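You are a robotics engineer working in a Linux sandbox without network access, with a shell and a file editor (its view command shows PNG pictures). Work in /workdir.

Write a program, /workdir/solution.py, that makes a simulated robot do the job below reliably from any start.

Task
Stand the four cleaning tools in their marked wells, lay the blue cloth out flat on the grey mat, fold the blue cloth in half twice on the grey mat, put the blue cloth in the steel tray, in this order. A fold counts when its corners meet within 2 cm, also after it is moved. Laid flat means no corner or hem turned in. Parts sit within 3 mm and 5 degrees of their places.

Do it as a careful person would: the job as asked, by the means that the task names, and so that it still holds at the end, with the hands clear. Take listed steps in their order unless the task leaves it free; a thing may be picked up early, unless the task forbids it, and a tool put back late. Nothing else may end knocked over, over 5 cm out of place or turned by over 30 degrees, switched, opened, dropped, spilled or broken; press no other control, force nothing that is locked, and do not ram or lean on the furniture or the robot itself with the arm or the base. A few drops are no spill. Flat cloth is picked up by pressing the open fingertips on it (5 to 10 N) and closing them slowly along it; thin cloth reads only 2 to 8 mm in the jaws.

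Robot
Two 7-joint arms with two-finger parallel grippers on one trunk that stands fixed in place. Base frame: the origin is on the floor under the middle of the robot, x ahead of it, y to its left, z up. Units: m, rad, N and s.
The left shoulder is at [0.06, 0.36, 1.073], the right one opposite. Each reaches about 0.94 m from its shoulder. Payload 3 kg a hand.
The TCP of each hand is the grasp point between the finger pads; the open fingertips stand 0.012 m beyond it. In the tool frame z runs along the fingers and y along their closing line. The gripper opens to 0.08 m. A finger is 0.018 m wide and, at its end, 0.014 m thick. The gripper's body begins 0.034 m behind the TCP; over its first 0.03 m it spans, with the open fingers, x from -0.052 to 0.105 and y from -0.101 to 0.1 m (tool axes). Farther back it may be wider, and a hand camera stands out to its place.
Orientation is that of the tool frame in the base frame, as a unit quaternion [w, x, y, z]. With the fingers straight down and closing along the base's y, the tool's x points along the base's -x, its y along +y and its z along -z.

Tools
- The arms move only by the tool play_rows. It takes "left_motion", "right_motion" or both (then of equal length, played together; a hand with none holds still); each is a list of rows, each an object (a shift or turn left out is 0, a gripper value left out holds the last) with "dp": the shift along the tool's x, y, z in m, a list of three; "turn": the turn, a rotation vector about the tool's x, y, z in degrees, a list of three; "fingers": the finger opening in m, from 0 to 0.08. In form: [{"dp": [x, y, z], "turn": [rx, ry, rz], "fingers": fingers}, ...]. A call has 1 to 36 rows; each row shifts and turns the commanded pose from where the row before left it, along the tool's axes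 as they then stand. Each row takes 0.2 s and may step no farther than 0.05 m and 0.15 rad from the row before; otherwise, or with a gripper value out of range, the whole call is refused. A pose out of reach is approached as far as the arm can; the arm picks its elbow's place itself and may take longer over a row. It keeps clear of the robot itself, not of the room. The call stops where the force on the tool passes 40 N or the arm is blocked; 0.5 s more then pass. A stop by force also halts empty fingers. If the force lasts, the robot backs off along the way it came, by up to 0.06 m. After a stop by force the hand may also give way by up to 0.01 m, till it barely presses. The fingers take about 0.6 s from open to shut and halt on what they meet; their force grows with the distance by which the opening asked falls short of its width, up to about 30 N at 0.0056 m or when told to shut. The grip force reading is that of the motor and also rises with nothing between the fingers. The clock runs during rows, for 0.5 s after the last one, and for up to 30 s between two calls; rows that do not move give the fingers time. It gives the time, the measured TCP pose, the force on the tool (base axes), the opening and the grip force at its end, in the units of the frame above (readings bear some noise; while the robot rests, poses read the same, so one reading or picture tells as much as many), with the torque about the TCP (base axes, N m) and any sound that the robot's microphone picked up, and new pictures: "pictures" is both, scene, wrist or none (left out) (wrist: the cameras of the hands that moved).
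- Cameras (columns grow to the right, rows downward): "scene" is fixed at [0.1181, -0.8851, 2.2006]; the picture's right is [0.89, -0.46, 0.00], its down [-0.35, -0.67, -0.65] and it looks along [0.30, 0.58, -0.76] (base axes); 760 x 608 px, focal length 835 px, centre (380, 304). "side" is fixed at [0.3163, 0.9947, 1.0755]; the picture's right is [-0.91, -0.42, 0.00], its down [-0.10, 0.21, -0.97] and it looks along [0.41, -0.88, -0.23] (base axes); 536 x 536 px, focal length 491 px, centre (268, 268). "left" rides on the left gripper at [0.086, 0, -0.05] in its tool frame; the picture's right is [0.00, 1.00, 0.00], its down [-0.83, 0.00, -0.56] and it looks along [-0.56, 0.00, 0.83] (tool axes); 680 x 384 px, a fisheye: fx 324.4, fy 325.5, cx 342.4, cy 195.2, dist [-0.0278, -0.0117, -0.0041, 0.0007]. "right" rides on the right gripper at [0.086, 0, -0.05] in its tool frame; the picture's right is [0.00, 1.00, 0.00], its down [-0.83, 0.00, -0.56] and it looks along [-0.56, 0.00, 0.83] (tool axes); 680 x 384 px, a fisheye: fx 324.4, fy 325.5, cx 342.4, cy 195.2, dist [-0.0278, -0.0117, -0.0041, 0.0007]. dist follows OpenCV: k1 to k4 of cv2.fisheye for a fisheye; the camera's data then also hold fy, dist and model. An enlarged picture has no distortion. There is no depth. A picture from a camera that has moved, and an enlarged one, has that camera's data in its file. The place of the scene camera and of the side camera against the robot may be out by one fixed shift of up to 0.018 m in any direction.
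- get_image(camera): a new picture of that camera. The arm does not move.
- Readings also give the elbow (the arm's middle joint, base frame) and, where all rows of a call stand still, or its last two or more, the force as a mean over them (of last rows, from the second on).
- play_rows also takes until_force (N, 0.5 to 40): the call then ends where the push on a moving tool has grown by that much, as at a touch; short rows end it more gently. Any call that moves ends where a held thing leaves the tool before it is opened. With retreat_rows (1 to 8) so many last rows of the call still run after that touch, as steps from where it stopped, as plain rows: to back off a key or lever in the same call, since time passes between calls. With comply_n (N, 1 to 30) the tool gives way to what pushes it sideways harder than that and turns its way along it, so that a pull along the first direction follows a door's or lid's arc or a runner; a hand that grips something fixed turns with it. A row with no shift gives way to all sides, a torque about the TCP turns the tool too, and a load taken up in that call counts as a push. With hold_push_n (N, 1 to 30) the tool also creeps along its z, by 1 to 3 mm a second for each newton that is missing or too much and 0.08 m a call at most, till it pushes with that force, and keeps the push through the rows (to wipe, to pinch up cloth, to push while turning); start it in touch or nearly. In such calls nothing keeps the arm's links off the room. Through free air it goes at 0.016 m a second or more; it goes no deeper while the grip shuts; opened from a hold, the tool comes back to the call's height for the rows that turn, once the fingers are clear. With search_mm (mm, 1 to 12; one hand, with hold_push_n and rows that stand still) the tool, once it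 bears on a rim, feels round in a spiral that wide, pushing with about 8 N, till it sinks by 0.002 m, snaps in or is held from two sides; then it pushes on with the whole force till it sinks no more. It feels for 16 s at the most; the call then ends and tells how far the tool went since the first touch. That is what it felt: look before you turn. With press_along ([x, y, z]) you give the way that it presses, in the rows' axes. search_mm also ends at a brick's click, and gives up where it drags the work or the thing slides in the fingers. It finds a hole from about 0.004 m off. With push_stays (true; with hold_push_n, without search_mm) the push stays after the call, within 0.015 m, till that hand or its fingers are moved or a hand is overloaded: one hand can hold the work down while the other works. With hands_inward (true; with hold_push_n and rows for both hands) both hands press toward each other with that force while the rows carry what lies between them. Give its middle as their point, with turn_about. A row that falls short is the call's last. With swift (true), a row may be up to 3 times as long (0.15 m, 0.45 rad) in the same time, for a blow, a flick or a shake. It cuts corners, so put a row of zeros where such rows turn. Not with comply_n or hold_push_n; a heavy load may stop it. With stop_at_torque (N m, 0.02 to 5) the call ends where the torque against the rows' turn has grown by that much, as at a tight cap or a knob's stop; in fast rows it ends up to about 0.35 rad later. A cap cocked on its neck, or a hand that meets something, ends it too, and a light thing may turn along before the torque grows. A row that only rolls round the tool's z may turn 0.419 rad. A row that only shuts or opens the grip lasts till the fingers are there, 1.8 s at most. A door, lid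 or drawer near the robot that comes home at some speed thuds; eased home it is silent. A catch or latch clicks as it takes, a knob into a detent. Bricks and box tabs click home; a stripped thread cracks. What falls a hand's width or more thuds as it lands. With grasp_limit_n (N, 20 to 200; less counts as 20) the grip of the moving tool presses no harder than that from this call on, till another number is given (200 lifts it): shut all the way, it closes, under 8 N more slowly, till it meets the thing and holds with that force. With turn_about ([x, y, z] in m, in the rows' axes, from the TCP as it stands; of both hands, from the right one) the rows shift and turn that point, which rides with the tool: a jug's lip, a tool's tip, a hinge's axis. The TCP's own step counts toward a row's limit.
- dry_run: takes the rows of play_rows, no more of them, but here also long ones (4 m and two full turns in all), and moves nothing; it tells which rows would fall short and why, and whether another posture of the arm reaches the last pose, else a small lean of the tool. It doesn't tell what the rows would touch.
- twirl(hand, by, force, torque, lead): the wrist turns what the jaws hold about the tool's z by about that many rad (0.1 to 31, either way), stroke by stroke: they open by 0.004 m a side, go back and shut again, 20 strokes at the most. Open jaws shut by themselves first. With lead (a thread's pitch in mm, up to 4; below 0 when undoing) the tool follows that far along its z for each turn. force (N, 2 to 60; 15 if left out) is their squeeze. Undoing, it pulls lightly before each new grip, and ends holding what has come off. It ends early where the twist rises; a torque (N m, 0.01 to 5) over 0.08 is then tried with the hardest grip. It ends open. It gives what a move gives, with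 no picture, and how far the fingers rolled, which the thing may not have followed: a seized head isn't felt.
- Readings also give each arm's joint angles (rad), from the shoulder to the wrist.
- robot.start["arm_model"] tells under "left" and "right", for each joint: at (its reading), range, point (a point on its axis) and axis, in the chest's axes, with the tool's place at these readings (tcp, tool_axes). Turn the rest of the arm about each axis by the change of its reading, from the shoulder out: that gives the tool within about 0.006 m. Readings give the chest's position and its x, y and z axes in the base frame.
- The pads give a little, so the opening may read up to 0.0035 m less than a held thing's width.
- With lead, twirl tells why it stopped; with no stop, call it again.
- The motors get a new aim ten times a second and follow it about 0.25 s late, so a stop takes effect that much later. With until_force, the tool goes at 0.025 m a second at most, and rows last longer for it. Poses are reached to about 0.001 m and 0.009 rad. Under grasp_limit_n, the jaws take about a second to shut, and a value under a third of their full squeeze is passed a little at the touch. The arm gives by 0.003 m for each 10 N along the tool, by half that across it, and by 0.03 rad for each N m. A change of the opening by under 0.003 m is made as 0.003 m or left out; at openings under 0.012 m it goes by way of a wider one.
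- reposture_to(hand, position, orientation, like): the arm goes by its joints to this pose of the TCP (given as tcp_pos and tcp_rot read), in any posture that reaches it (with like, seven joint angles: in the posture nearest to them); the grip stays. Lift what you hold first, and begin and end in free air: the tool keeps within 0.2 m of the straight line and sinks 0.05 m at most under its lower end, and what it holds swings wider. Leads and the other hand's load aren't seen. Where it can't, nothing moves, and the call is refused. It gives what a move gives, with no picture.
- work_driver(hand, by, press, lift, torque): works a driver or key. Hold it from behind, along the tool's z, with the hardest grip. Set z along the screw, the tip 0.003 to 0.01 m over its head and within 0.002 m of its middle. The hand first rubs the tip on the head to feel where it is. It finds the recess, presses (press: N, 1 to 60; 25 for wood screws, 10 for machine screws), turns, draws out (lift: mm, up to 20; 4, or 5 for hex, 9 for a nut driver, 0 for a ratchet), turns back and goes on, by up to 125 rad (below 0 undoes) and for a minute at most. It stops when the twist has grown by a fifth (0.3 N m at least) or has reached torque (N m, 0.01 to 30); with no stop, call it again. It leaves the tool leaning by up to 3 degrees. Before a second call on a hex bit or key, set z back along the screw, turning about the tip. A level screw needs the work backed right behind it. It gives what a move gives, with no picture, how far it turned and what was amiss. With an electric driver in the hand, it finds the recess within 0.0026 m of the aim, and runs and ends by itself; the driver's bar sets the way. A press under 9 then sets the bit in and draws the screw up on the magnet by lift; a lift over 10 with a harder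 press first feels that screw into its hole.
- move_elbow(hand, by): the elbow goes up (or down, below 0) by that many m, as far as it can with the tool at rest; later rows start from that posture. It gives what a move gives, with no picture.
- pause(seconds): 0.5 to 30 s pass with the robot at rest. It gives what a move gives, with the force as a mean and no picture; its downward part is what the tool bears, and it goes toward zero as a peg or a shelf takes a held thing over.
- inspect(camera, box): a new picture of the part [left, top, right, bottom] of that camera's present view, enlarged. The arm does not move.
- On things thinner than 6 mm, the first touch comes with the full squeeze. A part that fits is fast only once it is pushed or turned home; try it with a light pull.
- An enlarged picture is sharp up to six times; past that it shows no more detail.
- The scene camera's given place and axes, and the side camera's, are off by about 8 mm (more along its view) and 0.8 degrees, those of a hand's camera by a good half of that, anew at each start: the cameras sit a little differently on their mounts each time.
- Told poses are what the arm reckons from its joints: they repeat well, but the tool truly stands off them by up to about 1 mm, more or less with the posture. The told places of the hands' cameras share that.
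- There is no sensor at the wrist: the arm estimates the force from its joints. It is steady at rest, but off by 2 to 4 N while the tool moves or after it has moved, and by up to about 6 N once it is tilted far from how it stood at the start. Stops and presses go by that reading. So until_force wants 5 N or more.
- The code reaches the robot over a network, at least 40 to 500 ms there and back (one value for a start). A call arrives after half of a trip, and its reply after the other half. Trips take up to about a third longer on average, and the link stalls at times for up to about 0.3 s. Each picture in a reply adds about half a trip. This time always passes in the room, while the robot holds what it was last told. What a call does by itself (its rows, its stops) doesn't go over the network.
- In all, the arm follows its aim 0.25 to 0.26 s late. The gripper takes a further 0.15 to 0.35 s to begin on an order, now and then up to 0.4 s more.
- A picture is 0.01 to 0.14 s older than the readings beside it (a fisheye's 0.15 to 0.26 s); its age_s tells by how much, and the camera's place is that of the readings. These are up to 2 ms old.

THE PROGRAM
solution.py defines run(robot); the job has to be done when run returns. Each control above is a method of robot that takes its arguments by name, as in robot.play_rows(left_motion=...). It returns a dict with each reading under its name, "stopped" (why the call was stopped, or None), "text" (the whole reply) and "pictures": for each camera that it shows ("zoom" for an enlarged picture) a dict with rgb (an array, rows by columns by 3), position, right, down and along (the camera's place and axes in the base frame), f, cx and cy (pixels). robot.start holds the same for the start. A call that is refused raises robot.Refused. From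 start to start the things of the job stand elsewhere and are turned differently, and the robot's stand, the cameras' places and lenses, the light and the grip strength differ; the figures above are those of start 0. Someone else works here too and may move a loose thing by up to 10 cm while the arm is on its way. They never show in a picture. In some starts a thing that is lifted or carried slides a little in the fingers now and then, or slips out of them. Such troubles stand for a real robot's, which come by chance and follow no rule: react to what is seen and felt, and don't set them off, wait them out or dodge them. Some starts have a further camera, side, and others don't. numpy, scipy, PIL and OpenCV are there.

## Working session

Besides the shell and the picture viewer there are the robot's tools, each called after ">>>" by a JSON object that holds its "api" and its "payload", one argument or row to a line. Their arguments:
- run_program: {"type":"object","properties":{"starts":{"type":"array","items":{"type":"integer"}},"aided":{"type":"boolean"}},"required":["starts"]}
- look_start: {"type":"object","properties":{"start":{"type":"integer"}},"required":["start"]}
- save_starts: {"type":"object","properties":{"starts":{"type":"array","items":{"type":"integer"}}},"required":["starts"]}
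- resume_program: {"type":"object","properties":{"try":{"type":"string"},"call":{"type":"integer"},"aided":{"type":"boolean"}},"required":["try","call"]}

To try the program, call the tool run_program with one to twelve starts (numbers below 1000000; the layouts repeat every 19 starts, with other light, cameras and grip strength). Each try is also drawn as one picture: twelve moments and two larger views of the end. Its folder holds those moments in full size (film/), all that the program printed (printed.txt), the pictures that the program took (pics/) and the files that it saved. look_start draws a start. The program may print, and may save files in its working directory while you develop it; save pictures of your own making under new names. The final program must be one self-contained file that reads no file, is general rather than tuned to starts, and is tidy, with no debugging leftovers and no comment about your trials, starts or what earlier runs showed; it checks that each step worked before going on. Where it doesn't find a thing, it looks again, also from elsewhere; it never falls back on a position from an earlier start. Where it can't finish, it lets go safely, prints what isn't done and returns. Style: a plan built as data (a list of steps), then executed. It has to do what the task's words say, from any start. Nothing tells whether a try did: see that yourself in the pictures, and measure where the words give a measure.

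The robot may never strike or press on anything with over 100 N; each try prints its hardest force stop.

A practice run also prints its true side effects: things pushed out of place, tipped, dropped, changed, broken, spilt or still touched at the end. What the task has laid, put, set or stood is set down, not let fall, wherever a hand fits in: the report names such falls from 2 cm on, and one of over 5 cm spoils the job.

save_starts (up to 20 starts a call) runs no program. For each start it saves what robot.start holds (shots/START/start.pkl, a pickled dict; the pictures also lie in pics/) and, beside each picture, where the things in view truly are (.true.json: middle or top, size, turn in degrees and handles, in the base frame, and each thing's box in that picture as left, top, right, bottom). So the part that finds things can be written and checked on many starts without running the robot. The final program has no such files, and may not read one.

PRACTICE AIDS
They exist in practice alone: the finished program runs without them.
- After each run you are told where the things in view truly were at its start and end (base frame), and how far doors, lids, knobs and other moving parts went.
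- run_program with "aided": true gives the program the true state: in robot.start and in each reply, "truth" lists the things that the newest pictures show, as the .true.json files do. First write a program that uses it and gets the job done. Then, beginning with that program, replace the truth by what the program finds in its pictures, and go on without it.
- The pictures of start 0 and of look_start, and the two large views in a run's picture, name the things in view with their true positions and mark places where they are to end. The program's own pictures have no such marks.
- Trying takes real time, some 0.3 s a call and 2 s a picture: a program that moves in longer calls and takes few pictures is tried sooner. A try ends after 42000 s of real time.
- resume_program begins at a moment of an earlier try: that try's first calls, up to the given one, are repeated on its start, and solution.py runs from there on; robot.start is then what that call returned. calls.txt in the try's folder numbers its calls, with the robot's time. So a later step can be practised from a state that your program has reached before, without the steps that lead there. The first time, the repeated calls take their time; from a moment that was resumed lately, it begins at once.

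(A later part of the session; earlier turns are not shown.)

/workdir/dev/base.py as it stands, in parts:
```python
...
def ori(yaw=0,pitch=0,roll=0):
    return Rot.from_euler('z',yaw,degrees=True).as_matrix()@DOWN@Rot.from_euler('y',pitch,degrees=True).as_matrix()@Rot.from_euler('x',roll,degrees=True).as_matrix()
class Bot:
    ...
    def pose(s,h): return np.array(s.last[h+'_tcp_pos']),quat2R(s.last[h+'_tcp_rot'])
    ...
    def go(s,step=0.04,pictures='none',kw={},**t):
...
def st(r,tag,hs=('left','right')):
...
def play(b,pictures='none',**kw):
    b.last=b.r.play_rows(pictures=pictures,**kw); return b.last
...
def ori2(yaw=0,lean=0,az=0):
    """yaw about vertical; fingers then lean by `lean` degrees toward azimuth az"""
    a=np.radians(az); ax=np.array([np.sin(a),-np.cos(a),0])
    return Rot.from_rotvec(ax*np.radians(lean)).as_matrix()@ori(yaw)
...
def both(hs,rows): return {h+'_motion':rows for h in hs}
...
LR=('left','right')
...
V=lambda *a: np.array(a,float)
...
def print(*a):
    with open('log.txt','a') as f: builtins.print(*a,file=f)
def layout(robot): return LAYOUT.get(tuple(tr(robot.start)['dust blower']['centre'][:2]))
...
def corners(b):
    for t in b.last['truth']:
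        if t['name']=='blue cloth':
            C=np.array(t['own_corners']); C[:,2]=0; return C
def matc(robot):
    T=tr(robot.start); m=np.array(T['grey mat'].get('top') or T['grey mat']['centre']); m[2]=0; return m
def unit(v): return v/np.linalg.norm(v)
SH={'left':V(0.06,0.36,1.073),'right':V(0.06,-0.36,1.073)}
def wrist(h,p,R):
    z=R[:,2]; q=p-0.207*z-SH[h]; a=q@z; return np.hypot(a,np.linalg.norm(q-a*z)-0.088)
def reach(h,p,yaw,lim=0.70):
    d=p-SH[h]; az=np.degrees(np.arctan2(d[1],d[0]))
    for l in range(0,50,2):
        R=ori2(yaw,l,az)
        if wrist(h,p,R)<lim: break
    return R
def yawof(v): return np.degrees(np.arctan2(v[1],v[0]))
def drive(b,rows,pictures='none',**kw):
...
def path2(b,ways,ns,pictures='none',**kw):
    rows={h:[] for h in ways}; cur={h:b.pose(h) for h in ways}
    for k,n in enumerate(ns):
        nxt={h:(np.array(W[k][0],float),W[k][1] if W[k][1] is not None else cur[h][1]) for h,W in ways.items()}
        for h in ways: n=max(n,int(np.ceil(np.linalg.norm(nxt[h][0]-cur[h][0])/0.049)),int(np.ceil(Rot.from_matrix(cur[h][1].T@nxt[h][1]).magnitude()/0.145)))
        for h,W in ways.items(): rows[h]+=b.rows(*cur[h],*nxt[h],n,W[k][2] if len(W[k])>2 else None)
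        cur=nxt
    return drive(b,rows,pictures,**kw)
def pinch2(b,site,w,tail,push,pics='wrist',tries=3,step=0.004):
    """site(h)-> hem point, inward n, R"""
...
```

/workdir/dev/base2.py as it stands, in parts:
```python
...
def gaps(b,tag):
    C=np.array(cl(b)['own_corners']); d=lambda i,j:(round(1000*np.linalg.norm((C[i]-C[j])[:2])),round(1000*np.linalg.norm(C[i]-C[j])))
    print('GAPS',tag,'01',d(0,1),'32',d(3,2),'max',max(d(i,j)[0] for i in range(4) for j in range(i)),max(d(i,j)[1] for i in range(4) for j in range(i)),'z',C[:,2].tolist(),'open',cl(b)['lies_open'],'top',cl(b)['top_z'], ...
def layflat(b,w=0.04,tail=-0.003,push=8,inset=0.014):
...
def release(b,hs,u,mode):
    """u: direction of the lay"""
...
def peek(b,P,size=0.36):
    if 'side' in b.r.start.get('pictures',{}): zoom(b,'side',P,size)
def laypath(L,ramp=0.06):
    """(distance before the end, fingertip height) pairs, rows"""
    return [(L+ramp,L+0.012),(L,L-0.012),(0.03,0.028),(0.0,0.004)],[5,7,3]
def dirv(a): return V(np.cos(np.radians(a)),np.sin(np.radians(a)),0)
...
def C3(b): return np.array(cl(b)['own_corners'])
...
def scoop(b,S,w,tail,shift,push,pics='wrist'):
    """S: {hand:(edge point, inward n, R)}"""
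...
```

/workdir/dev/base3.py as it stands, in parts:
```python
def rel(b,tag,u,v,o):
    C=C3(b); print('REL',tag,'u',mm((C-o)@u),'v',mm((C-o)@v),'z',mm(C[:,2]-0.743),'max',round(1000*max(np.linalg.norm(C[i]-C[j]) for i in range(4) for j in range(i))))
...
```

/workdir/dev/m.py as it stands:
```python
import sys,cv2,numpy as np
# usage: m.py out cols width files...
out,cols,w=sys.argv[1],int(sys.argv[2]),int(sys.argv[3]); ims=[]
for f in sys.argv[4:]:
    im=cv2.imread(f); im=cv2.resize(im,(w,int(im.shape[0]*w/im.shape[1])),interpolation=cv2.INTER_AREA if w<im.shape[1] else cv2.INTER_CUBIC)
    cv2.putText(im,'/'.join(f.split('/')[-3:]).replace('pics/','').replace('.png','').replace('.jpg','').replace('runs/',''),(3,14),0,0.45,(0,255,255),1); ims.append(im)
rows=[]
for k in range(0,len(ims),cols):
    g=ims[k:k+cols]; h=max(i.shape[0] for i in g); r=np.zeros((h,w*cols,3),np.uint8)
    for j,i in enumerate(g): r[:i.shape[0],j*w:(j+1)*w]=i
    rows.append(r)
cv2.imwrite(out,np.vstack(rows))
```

```bash
cd /workdir; tail -n 22 runs/015_start7/solution.py; for s in 7 8 9; do echo == $s; grep -hE "^REL|^GAPS" runs/015_start$s/log.txt | cut -c1-170; done; ls runs | grep -E "^01[456]" | tr '\n' ' '
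```

```text
        except Exception:
            import traceback; print('CRASH',traceback.format_exc()[-600:])
    return run
@guard
def run(robot):
    b=Bot(robot); L=layout(robot); m=matc(robot)
    var={0:('A',.003),3:('A',.004),2:('A',.005),4:('A',.007),
         5:('B',.04),12:('B',.05),14:('B',.04),18:('B',.05),
         7:('E',.04,.016,.016,'push',0),8:('E',.04,.035,.014,'push',0),9:('E',.04,.016,.016,'push',.006),11:('E',.032,.035,.014,'free',.005)}[L]; print('var',var)
    if var[0]=='A':
        SHUT[0]=var[1]
        if not layflat(b): return
        gaps(b,'FLAT'); b.go(right=(m+V(-0.2,-0.2,1.05),None),left=(m+V(-0.2,0.2,1.05),None)); peek(b,m+0.75*Z,0.4)
        fold1(b,m,30,'pivot'); return
    if not layflat(b): return
    if var[0]=='B':
        if not fold1(b,m+V(-0.05,-0.34,0),30,'pivot'): return
        Q,u,v=fold2c(b,m,var[1],8,0.016,0.012,0.004,(16,8))
        carry(b,m,Q,u,v,'drag',0)
    else:
        if not fold1(b,m,45,'pivot'): return
        SHUT[0]=var[5]; endover(b,m,*var[1:5])
== 7
GAPS FOLD1 01 (5, 5) 32 (13, 13) max 275 276 z [0.743, 0.743, 0.757, 0.756] open 0.52 top 0.758 [[0.445, 0.093, 0.751], [0.641, -0.102, 0.75], [0.737, -0.011, 0.743], [0.
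REL before u [-2, 2, 6, -6] v [-272, -275, 0, 0] z [0, 0, 14, 13] max 276
REL closed u [-1, 2, -20, -7] v [-269, -273, -33, -29] z [0, 0, 15, 5] max 244
REL top u [-2, 2, -21, -7] v [-270, -274, -136, -132] z [0, 0, 105, 92] max 174
REL down u [-2, 2, -6, 7] v [-271, -274, -235, -231] z [0, 0, 31, 18] max 51
REL FOLD2 u [-2, 2, 4, 8] v [-270, -274, -281, -257] z [0, 0, 0, 16] max 29
== 8
GAPS FOLD1 01 (2, 2) 32 (4, 4) max 277 277 z [0.747, 0.747, 0.751, 0.749] open 0.52 top 0.758 [[0.445, 0.093, 0.751], [0.64, -0.103, 0.748], [0.737, -0.01, 0.747], [0.544
REL before u [1, -1, 2, -2] v [-275, -276, 0, 0] z [4, 4, 8, 6] max 277
REL closed u [1, -1, -2, -3] v [-276, -277, -28, -30] z [4, 5, 9, 2] max 249
REL top u [1, -1, -1, -1] v [-276, -277, -131, -132] z [4, 5, 98, 91] max 173
REL down u [1, -1, -2, -2] v [-277, -277, -234, -236] z [3, 4, 25, 17] max 48
REL FOLD2 u [1, -1, 0, 1] v [-277, -277, -273, -262] z [0, 1, 12, 17] max 23
== 9
GAPS FOLD1 01 (6, 6) 32 (6, 6) max 277 277 z [0.743, 0.744, 0.747, 0.747] open 0.53 top 0.757 [[0.495, 0.193, 0.751], [0.69, -0.001, 0.748], [0.79, 0.094, 0.743], [0.594,
REL before u [3, -3, 3, -3] v [-275, -277, 0, 0] z [0, 1, 4, 4] max 277
REL closed u [6, -1, 0, -8] v [-273, -275, -28, -31] z [0, 1, 7, 1] max 247
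REL top u [6, 0, -3, -7] v [-274, -275, -128, -128] z [0, 1, 92, 84] max 174
REL down u [6, 1, 5, 1] v [-275, -276, -238, -238] z [0, 1, 24, 16] max 45
REL FOLD2 u [7, 1, 11, 6] v [-275, -276, -273, -262] z [0, 0, 8, 14] max 21
014_start0 014_start1 014_start11 014_start12 014_start14 014_start15 014_start2 014_start3 014_start5 014_start7 014_start8 014_start9 015_start0 015_start11 015_start12 015_start14 015_start18 015_start2 015_start3 015_start4 015_start5 015_start7 015_start8 015_start9 016_start1 016_start11 016_start12 016_start14 016_start15 016_start16 016_start17 016_start18 016_start5 016_start7 016_start8 016_start9 
```

```bash
cd /workdir; grep -h "^GAPS FOLD1" runs/01[456]_start*/log.txt | cut -c1-130; tail -n 25 solution.py
```

```text
GAPS FOLD1 01 (33, 33) 32 (28, 28) max 281 281 z [0.743, 0.741, 0.743, 0.742] open 0.33 top 0.776 [[0.802, 0.308, 0.743], [0.886, 
GAPS FOLD1 01 (5, 5) 32 (6, 6) max 278 278 z [0.747, 0.746, 0.746, 0.747] open 0.52 top 0.757 [[0.496, 0.225, 0.751], [0.707, 0.04
GAPS FOLD1 01 (5, 5) 32 (17, 18) max 275 275 z [0.745, 0.745, 0.762, 0.756] open 0.52 top 0.762 [[0.492, 0.128, 0.749], [0.704, -0
GAPS FOLD1 01 (4, 4) 32 (25, 27) max 279 279 z [0.745, 0.746, 0.743, 0.753] open 0.52 top 0.757 [[0.395, 0.128, 0.752], [0.605, -0
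GAPS FOLD1 01 (4, 4) 32 (6, 6) max 278 278 z [0.747, 0.747, 0.749, 0.749] open 0.53 top 0.757 [[0.445, 0.176, 0.751], [0.656, -0.0
GAPS FOLD1 01 (2, 4) 32 (6, 6) max 278 279 z [0.743, 0.746, 0.749, 0.748] open 0.53 top 0.757 [[0.495, 0.124, 0.751], [0.707, -0.0
GAPS FOLD1 01 (4, 4) 32 (4, 4) max 277 277 z [0.747, 0.747, 0.752, 0.751] open 0.52 top 0.757 [[0.544, 0.076, 0.75], [0.756, -0.10
GAPS FOLD1 01 (51, 51) 32 (8, 8) max 276 276 z [0.743, 0.741, 0.744, 0.743] open 0.27 top 0.789 [[0.801, 0.222, 0.758], [0.902, -0
GAPS FOLD1 01 (2, 2) 32 (7, 7) max 277 277 z [0.746, 0.747, 0.749, 0.749] open 0.52 top 0.757 [[0.393, 0.125, 0.751], [0.605, -0.0
GAPS FOLD1 01 (6, 6) 32 (5, 5) max 277 277 z [0.743, 0.743, 0.749, 0.748] open 0.53 top 0.757 [[0.445, 0.075, 0.751], [0.656, -0.1
GAPS FOLD1 01 (1, 1) 32 (7, 7) max 276 276 z [0.746, 0.747, 0.749, 0.748] open 0.52 top 0.758 [[0.442, 0.076, 0.75], [0.655, -0.10
GAPS FOLD1 01 (15, 15) 32 (13, 13) max 291 291 z [0.748, 0.746, 0.744, 0.744] open 0.52 top 0.756 [[0.497, 0.168, 0.747], [0.702, 
GAPS FOLD1 01 (18, 19) 32 (23, 23) max 288 288 z [0.745, 0.751, 0.759, 0.754] open 0.52 top 0.759 [[0.546, 0.233, 0.746], [0.675, 
GAPS FOLD1 01 (4, 5) 32 (16, 16) max 276 276 z [0.743, 0.746, 0.76, 0.755] open 0.53 top 0.76 [[0.495, 0.143, 0.749], [0.691, -0.0
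GAPS FOLD1 01 (1, 1) 32 (5, 5) max 276 276 z [0.744, 0.745, 0.747, 0.746] open 0.52 top 0.756 [[0.347, -0.155, 0.75], [0.484, -0.3
GAPS FOLD1 01 (0, 1) 32 (6, 6) max 276 276 z [0.744, 0.745, 0.748, 0.747] open 0.52 top 0.755 [[0.396, -0.103, 0.748], [0.534, -0.
GAPS FOLD1 01 (1, 1) 32 (19, 19) max 272 272 z [0.741, 0.741, 0.741, 0.741] open 0.3 top 0.759 [[0.515, -0.156, 0.741], [0.553, -0
GAPS FOLD1 01 (158, 158) 32 (169, 169) max 343 343 z [0.741, 0.741, 0.741, 0.741] open 0.72 top 0.771 [[0.491, -0.398, 0.741], [0.
GAPS FOLD1 01 (251, 252) 32 (70, 71) max 251 252 z [0.744, 0.763, 0.742, 0.751] open 0.38 top 0.772 [[0.562, 0.012, 0.744], [0.759
GAPS FOLD1 01 (162, 162) 32 (176, 176) max 351 351 z [0.744, 0.741, 0.741, 0.741] open 0.74 top 0.769 [[0.508, -0.154, 0.741], [0.
GAPS FOLD1 01 (1, 2) 32 (7, 7) max 277 277 z [0.745, 0.746, 0.746, 0.746] open 0.52 top 0.76 [[0.345, -0.155, 0.75], [0.468, -0.39
GAPS FOLD1 01 (5, 5) 32 (13, 13) max 275 276 z [0.743, 0.743, 0.757, 0.756] open 0.52 top 0.758 [[0.445, 0.093, 0.751], [0.641, -0
GAPS FOLD1 01 (2, 2) 32 (4, 4) max 277 277 z [0.747, 0.747, 0.751, 0.749] open 0.52 top 0.758 [[0.445, 0.093, 0.751], [0.64, -0.10
GAPS FOLD1 01 (6, 6) 32 (6, 6) max 277 277 z [0.743, 0.744, 0.747, 0.747] open 0.53 top 0.757 [[0.495, 0.193, 0.751], [0.69, -0.00
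GAPS FOLD1 01 (5, 5) 32 (7, 7) max 278 278 z [0.745, 0.746, 0.75, 0.748] open 0.52 top 0.758 [[0.497, 0.242, 0.749], [0.689, 0.049
GAPS FOLD1 01 (6, 6) 32 (16, 16) max 277 277 z [0.747, 0.746, 0.749, 0.751] open 0.52 top 0.757 [[0.495, 0.143, 0.751], [0.689, -0
GAPS FOLD1 01 (3, 4) 32 (3, 3) max 279 279 z [0.743, 0.746, 0.75, 0.748] open 0.52 top 0.757 [[0.392, 0.144, 0.748], [0.588, -0.05
GAPS FOLD1 01 (6, 6) 32 (7, 7) max 279 279 z [0.747, 0.748, 0.749, 0.749] open 0.52 top 0.757 [[0.443, 0.194, 0.751], [0.638, -0.0
GAPS FOLD1 01 (4, 11) 32 (30, 31) max 277 277 z [0.743, 0.753, 0.743, 0.751] open 0.52 top 0.756 [[0.498, 0.142, 0.752], [0.691, -
GAPS FOLD1 01 (4, 4) 32 (4, 4) max 277 277 z [0.747, 0.747, 0.75, 0.749] open 0.52 top 0.758 [[0.495, 0.093, 0.751], [0.69, -0.104
GAPS FOLD1 01 (5, 5) 32 (7, 7) max 279 279 z [0.748, 0.747, 0.75, 0.749] open 0.53 top 0.758 [[0.496, 0.145, 0.751], [0.689, -0.05
GAPS FOLD1 01 (5, 5) 32 (6, 7) max 277 277 z [0.743, 0.745, 0.749, 0.747] open 0.52 top 0.758 [[0.399, 0.097, 0.752], [0.589, -0.1
GAPS FOLD1 01 (3, 3) 32 (6, 6) max 278 278 z [0.747, 0.748, 0.75, 0.748] open 0.52 top 0.758 [[0.394, 0.143, 0.75], [0.588, -0.051
GAPS FOLD1 01 (2, 2) 32 (30, 31) max 276 276 z [0.745, 0.746, 0.743, 0.752] open 0.52 top 0.758 [[0.446, 0.092, 0.751], [0.64, -0.
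GAPS FOLD1 01 (7, 7) 32 (23, 26) max 281 281 z [0.743, 0.743, 0.743, 0.755] open 0.52 top 0.757 [[0.45, 0.091, 0.75], [0.638, -0.1
GAPS FOLD1 01 (5, 5) 32 (6, 6) max 277 277 z [0.747, 0.746, 0.749, 0.748] open 0.53 top 0.757 [[0.495, 0.193, 0.751], [0.69, -0.00
    if zc:
        c1=p0+0.1*dirv(a0+(10 if off>-0.01 else 35)); c2=P1-0.16*dirv(a1-5); c=Q.copy(); N=24
        for t in np.linspace(0,1,N+1)[1:]:
            q=(1-t)**3*p0+3*t*(1-t)**2*c1+3*t*t*(1-t)*c2+t**3*P1; c=q-0.07*unit(q-c); a=yawof(q-c)
            z=0.763+(zc-0.763)*min(1,t/0.2,(1-t)/0.16); W.append((q+z*Z,R(a-a0)))
        st(path2(b,{h:W[:10]},[1]*10,'wrist'),'mid',[h]); rel(b,'mid',u,v,Q)
        st(path2(b,{h:W[10:17]},[1]*7,'wrist'),'rim',[h]); rel(b,'rim',X,Y,T); peek(b,W[16][0]-0.04*Z+0.04*Y,0.3)
        st(path2(b,{h:W[17:]},[1]*7,'wrist'),'in',[h])
    else:
        Lh=0.108
        st(path2(b,{h:[(p0+0.80*Z+0.01*v,None),(p0+(0.757+Lh+0.04)*Z+0.06*v,None)]},[3,7],'wrist'),'hang3',[h]); rel(b,'hang3',u,v,b.pose(h)[0]); peek(b,b.pose(h)[0]-0.06*Z,0.3)
        for back,hh in [(Lh+0.035,Lh+0.04),(Lh+0.025,Lh+0.005),(Lh-0.01,Lh-0.015),(0.03,0.028),(0,0.005)]:
            W.append((P1-back*dirv(a1)+(0.758+hh)*Z,R(a1-a0)))
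        st(path2(b,{h:W},[10,2,3,8,3],'wrist'),'in',[h])
    rel(b,'in',X,Y,T)
    drive(b,{h:[{'fingers':0.03}]}); path2(b,{h:[(b.pose(h)[0]+0.05*Z,None),(T+V(-0.1,0,0.95),None)]},[3,5],'wrist'); rel(b,'TRAY',X,Y,T); peek(b,T+0.75*Z,0.3)
@guard
def run(robot):
    b=Bot(robot); L=layout(robot); m=matc(robot)
    var={7:(.035,'free',0,.80),8:(.035,'push',0,.83),9:(.035,'free',0,0),11:(.025,'push',0,.80),5:(.025,'free',0,.83),12:(.025,'push',0,0),
         14:(.035,'free',-.052,.80),18:(.035,'push',-.052,.82),15:(.025,'free',-.052,.80),17:(.025,'push',-.052,.82),16:(.035,'free',.04,.81),1:(.035,'push',.04,.81)}[L]; print('var',var)
    if not layflat(b): return
    if not fold1(b,m,45,'pivot'): return
    Q,u,v=hairpin(b,m,0.04,var[0],0.014,var[1])
    drag(b,m,Q,u,v,var[2],var[3])
```

```bash
cd /workdir; ls runs/015_start8/pics | grep png | tr '\n' ' '; python3 dev/m.py /tmp/a.png 3 520 $(for s in 8 9; do ls runs/015_start$s/pics/*zoom.png | tail -n 3; done)
```

```text
000_left.png 000_right.png 000_scene.png 000_side.png 012_left.png 012_right.png 019_left.png 019_right.png 026_left.png 026_right.png 028_left.png 028_right.png 033_left.png 033_right.png 035_zoom.png 037_left.png 037_right.png 046_left.png 046_right.png 048_left.png 048_right.png 049_zoom.png 051_left.png 051_right.png 055_left.png 055_right.png 058_zoom.png 059_zoom.png 
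```

View /tmp/a.png

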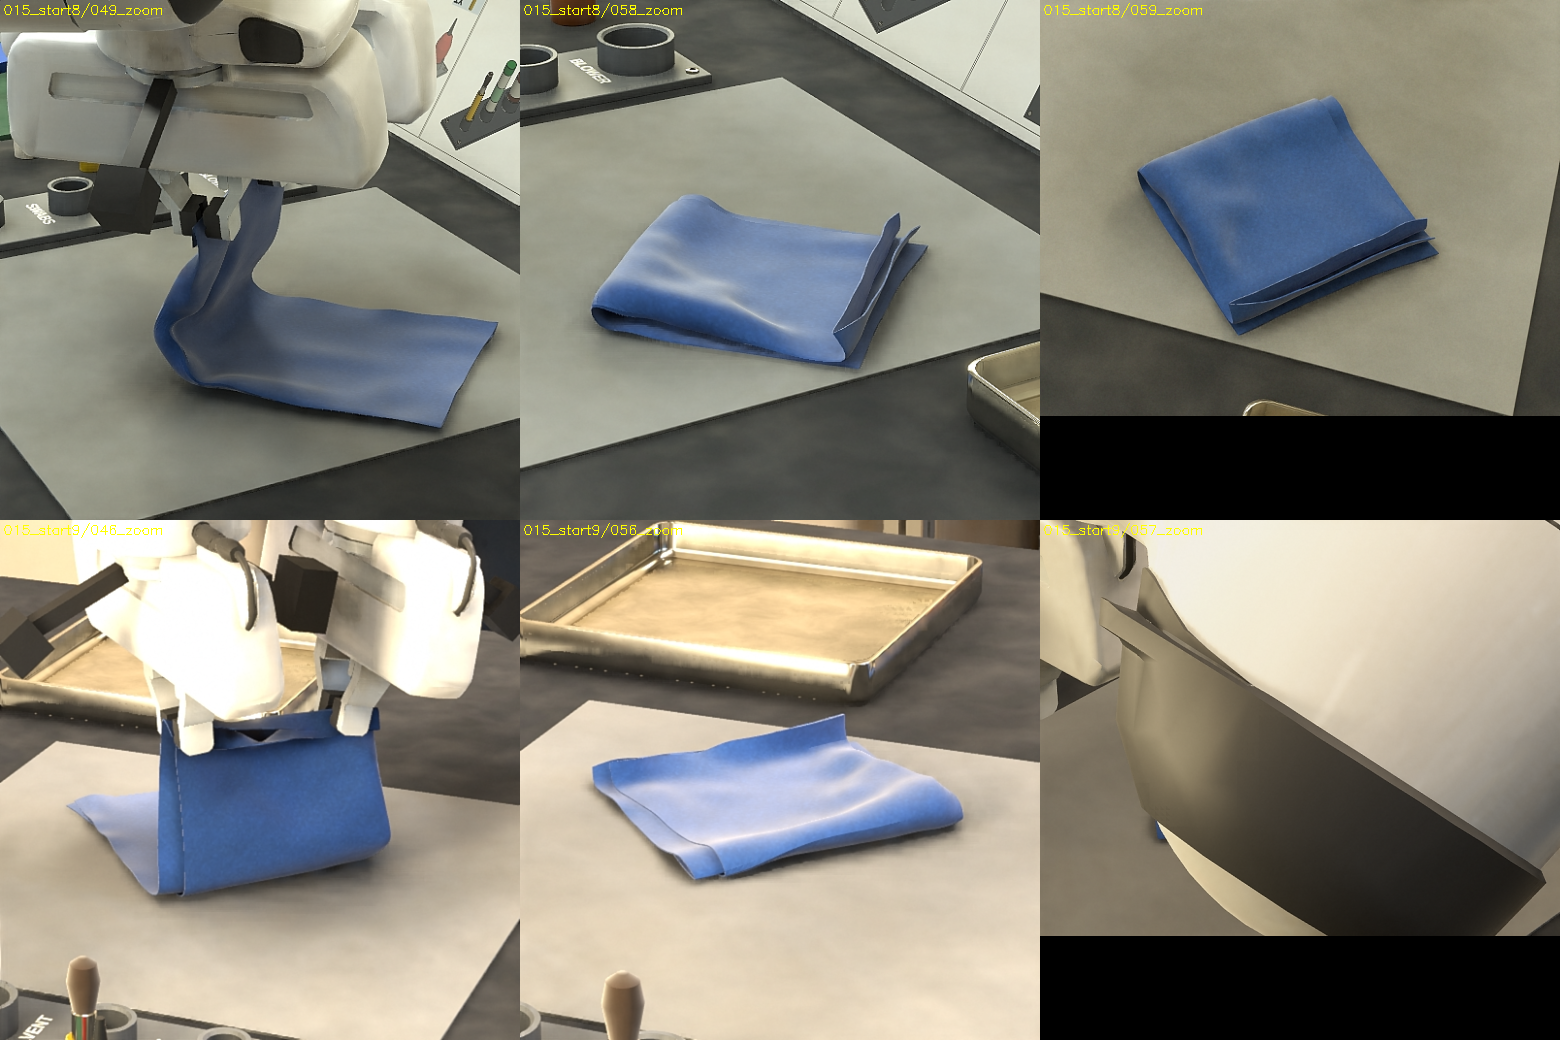

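```bash
cd /workdir; cat > dev/base4.py <<'EOF'
XY=V(1,1,0)
def fold1s(b,m,w=0.04,inset=0.016):
    def site(h):
        if h is None: return LR
        C=corners(b); e=unit(C[2]-C[1]); n=np.array([e[1],-e[0],0]); s=1 if h=='left' else -1
        p=(C[2] if s>0 else C[1])-0.138*n-s*inset*e
        return p,n,reach(h,p+0.755*Z,yawof(e)-90-90*s,0.708)
    b.go(**{h:(site(h)[0]+0.82*Z,site(h)[2]) for h in LR})
    G=pinch2(b,site,w,-w/2,8,pics='none')
    if not G: return
    d=np.linalg.norm(G['left'][0]-G['right'][0])/2+0.001
    st(path2(b,{h:[(G[h][0]+0.79*Z,None),(G[h][0]+0.89*Z,None)] for h in LR},[3,6]),'hang')
    if min(b.last[h+'_opening'] for h in LR)<0.0005: return
    S=m+V(-0.08,-0.03,0); E=S-0.049*X; W={h:[] for h in LR}
    pts,ns=laypath(0.138-w/2,0.03)
    for back,hh in pts:
        for h,s in(('right',-1),('left',1)):
            p=E+back*X+s*d*Y+(0.7548+hh)*Z; W[h].append((p,reach(h,p,-90*s,0.708)))
    st(path2(b,W,[6]+ns),'laid1')
    release(b,LR,-X,'push'); rel(b,'FOLD1',X,Y,S); gaps(b,'FOLD1')
    return True
def park(b,m,hs=LR):
    P={'left':(m+V(-0.2,0.25,1.02),ori(-45)),'right':(m+V(-0.15,-0.42,1.02),ori(45))}
    b.go(**{h:P[h] for h in hs})
def flip(b,m,sgn,off,w,over,h='left'):
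    C=C3(b)*XY; g,t=([3,2],[0,1]) if sgn>0 else ([0,1],[3,2])
    v=unit(C[g].mean(0)-C[t].mean(0)); u=sgn*np.array([v[1],-v[0],0]); o=C[t].mean(0)
    K=C[g].mean(0); K=K+(max(C[g]@v)-K@v)*v; P=K-off*u
    R0=ori(yawof(u)); Rs=ori2(yawof(u),2.5,yawof(-v))
    park(b,m,['right']); b.go(**{h:(P+0.9*Z,Rs,w)})
    st(scoop(b,{h:(P,-v,Rs)},w,-0.005,0.5,8),'scoop',[h]); rel(b,'closed',u,v,o)
    e=w-0.005; p=b.pose(h)[0]*XY; r=0.138-e
    W=[(p-r*(1-np.cos(a))*v+(0.762+0.85*r*np.sin(a))*Z,R0) for a in np.radians([15,30,50,70,90,110,130,150])]
    st(path2(b,{h:W[:5]},[1]*5),'top',[h]); rel(b,'top',u,v,o); peek(b,o+0.138*v-0.069*u+0.8*Z,0.3)
    q=o-off*u+(e-over)*v
    st(path2(b,{h:W[5:]+[(q+0.772*Z,None)]},[1]*3+[4],'wrist'),'down',[h]); rel(b,'down',u,v,o)
    drive(b,{h:[{'fingers':0.05}]})
    path2(b,{h:[(q+0.776*Z,None),(q+0.776*Z-0.045*v,None),(q+0.83*Z-0.045*v,None)]},[1,4,2]); rel(b,'FOLD2',u,v,o)
    return o,u,v
def iron(b,h,P,d,R,force,z0=0.742,secs=5):
    b.go(**{h:(P-0.04*d+(z0+0.07)*Z,R,0.0)})
    path2(b,{h:[(P-0.04*d+(z0+0.024)*Z,None),(P-0.008*d+(z0+0.021)*Z,None)]},[3,5])
    play(b,**both([h],[{}]*4),hold_push_n=force); st(play(b,**both([h],[{}]*secs),hold_push_n=force),'iron',[h])
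    path2(b,{h:[(b.pose(h)[0]+0.06*Z,None)]},[3])
def drag2(b,m,P,n,Q,roll,zc,w,tail,a1=-90):
    """P edge point, n inward, Q middle of the square"""
    T=m+V(0.145,-0.325,0); h='right'; T1=T-V(np.clip(T[0]-0.83,0,0.025),0,0)
    far=np.linalg.norm((T1-SH[h])[:2]); lean=0 if far<0.76 else 10 if far<0.8 else 18
    y0=yawof(n)+90; R=lambda turn,l: ori2(y0+turn,l,turn)
    Rs=ori2(y0,roll,yawof(n)); b.go(right=(P+0.9*Z,ori(90))); b.go(right=(P+0.86*Z,Rs,w),pictures='wrist')
    st(scoop(b,{h:(P,n,Rs)},w,tail,0.5,8),'scoop3',[h]); rel(b,'closed3',X,Y,Q)
    p0=b.pose(h)[0]*XY; a0=yawof(p0-Q); r=np.linalg.norm(p0-Q); a1=a0 if a1 is None else a1
    P1=T1+(r+0.005)*dirv(a1); W=[]
    c1=p0+0.1*dirv(-35); c2=P1-0.17*dirv(a1); c=Q.copy(); N=24
    for t in np.linspace(0,1,N+1)[1:]:
        q=(1-t)**3*p0+3*t*(1-t)**2*c1+3*t*t*(1-t)*c2+t**3*P1; c=q-0.06*unit(q-c); a=yawof(q-c)
        z=0.763+(zc-0.763)*min(1,t/0.2,(1-t)/0.16); q=q+z*Z
        l=next((l for l in range(0,40,2) if wrist(h,q,R(a-a0,l))<0.708),38); W.append((q,R(a-a0,l)))
    st(path2(b,{h:W[:14]},[1]*14),'mid',[h]); rel(b,'mid',X,Y,T); peek(b,W[13][0]-0.04*Z+0.04*Y,0.3)
    st(path2(b,{h:W[14:]},[1]*10,'wrist'),'in',[h]); rel(b,'in',X,Y,T)
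    drive(b,{h:[{'fingers':0.035}]}); path2(b,{h:[(b.pose(h)[0]+0.05*Z,None),(T+V(-0.12,-0.05,0.95),None)]},[3,5],'wrist'); rel(b,'TRAY',X,Y,T); peek(b,T+0.75*Z,0.3)
EOF
cat dev/base.py dev/base2.py dev/base3.py dev/base4.py > solution.py; cat >> solution.py <<'EOF'
@guard
def run(robot):
    b=Bot(robot); L=layout(robot); m=matc(robot)
    # sgn, off, w, iron force, transport offset from K
    var={0:(1,.069,.04,8,.069),1:(1,.069,.04,25,.03),2:(1,.05,.04,8,.03),3:(1,.069,.03,25,.069),4:(1,.05,.03,8,.05),5:(1,.069,.04,25,.02),
         6:(-1,.069,.04,8,.069),7:(-1,.069,.04,25,.069),8:(-1,.05,.04,8,.069),9:(-1,.069,.03,25,.069),10:(-1,.05,.03,8,.069),11:(-1,.069,.05,25,.069)}[L]; print('var',var)
    if not layflat(b): return
    if not fold1s(b,m): return
    o,u,v=flip(b,m,var[0],var[1],var[2],0.003)
    R=ori(yawof(u))
    iron(b,'left',o-0.069*u,-v,R,var[3]); rel(b,'iron1',u,v,o)
    iron(b,'left',o-0.014*u,-v,R,var[3]); rel(b,'iron2',u,v,o)
    park(b,m,['left']); Q=o-0.069*u+0.069*v; peek(b,Q+0.76*Z,0.25)
    if var[0]>0:
        C=C3(b); P=o-var[4]*u; P=P+(min(C@v)-P@v)*v; drag2(b,m,P*XY,v,Q,4,0.81,0.045,-0.005,-90 if var[4]>0.06 else -75)
    else:
        C=C3(b); s=np.mean((C-o)@v); drag2(b,m,o-0.069*u+(0.134+s)*v,-v,Q,2.5,0.81,0.045,-0.008)
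EOF
```

```text
(no output)
```

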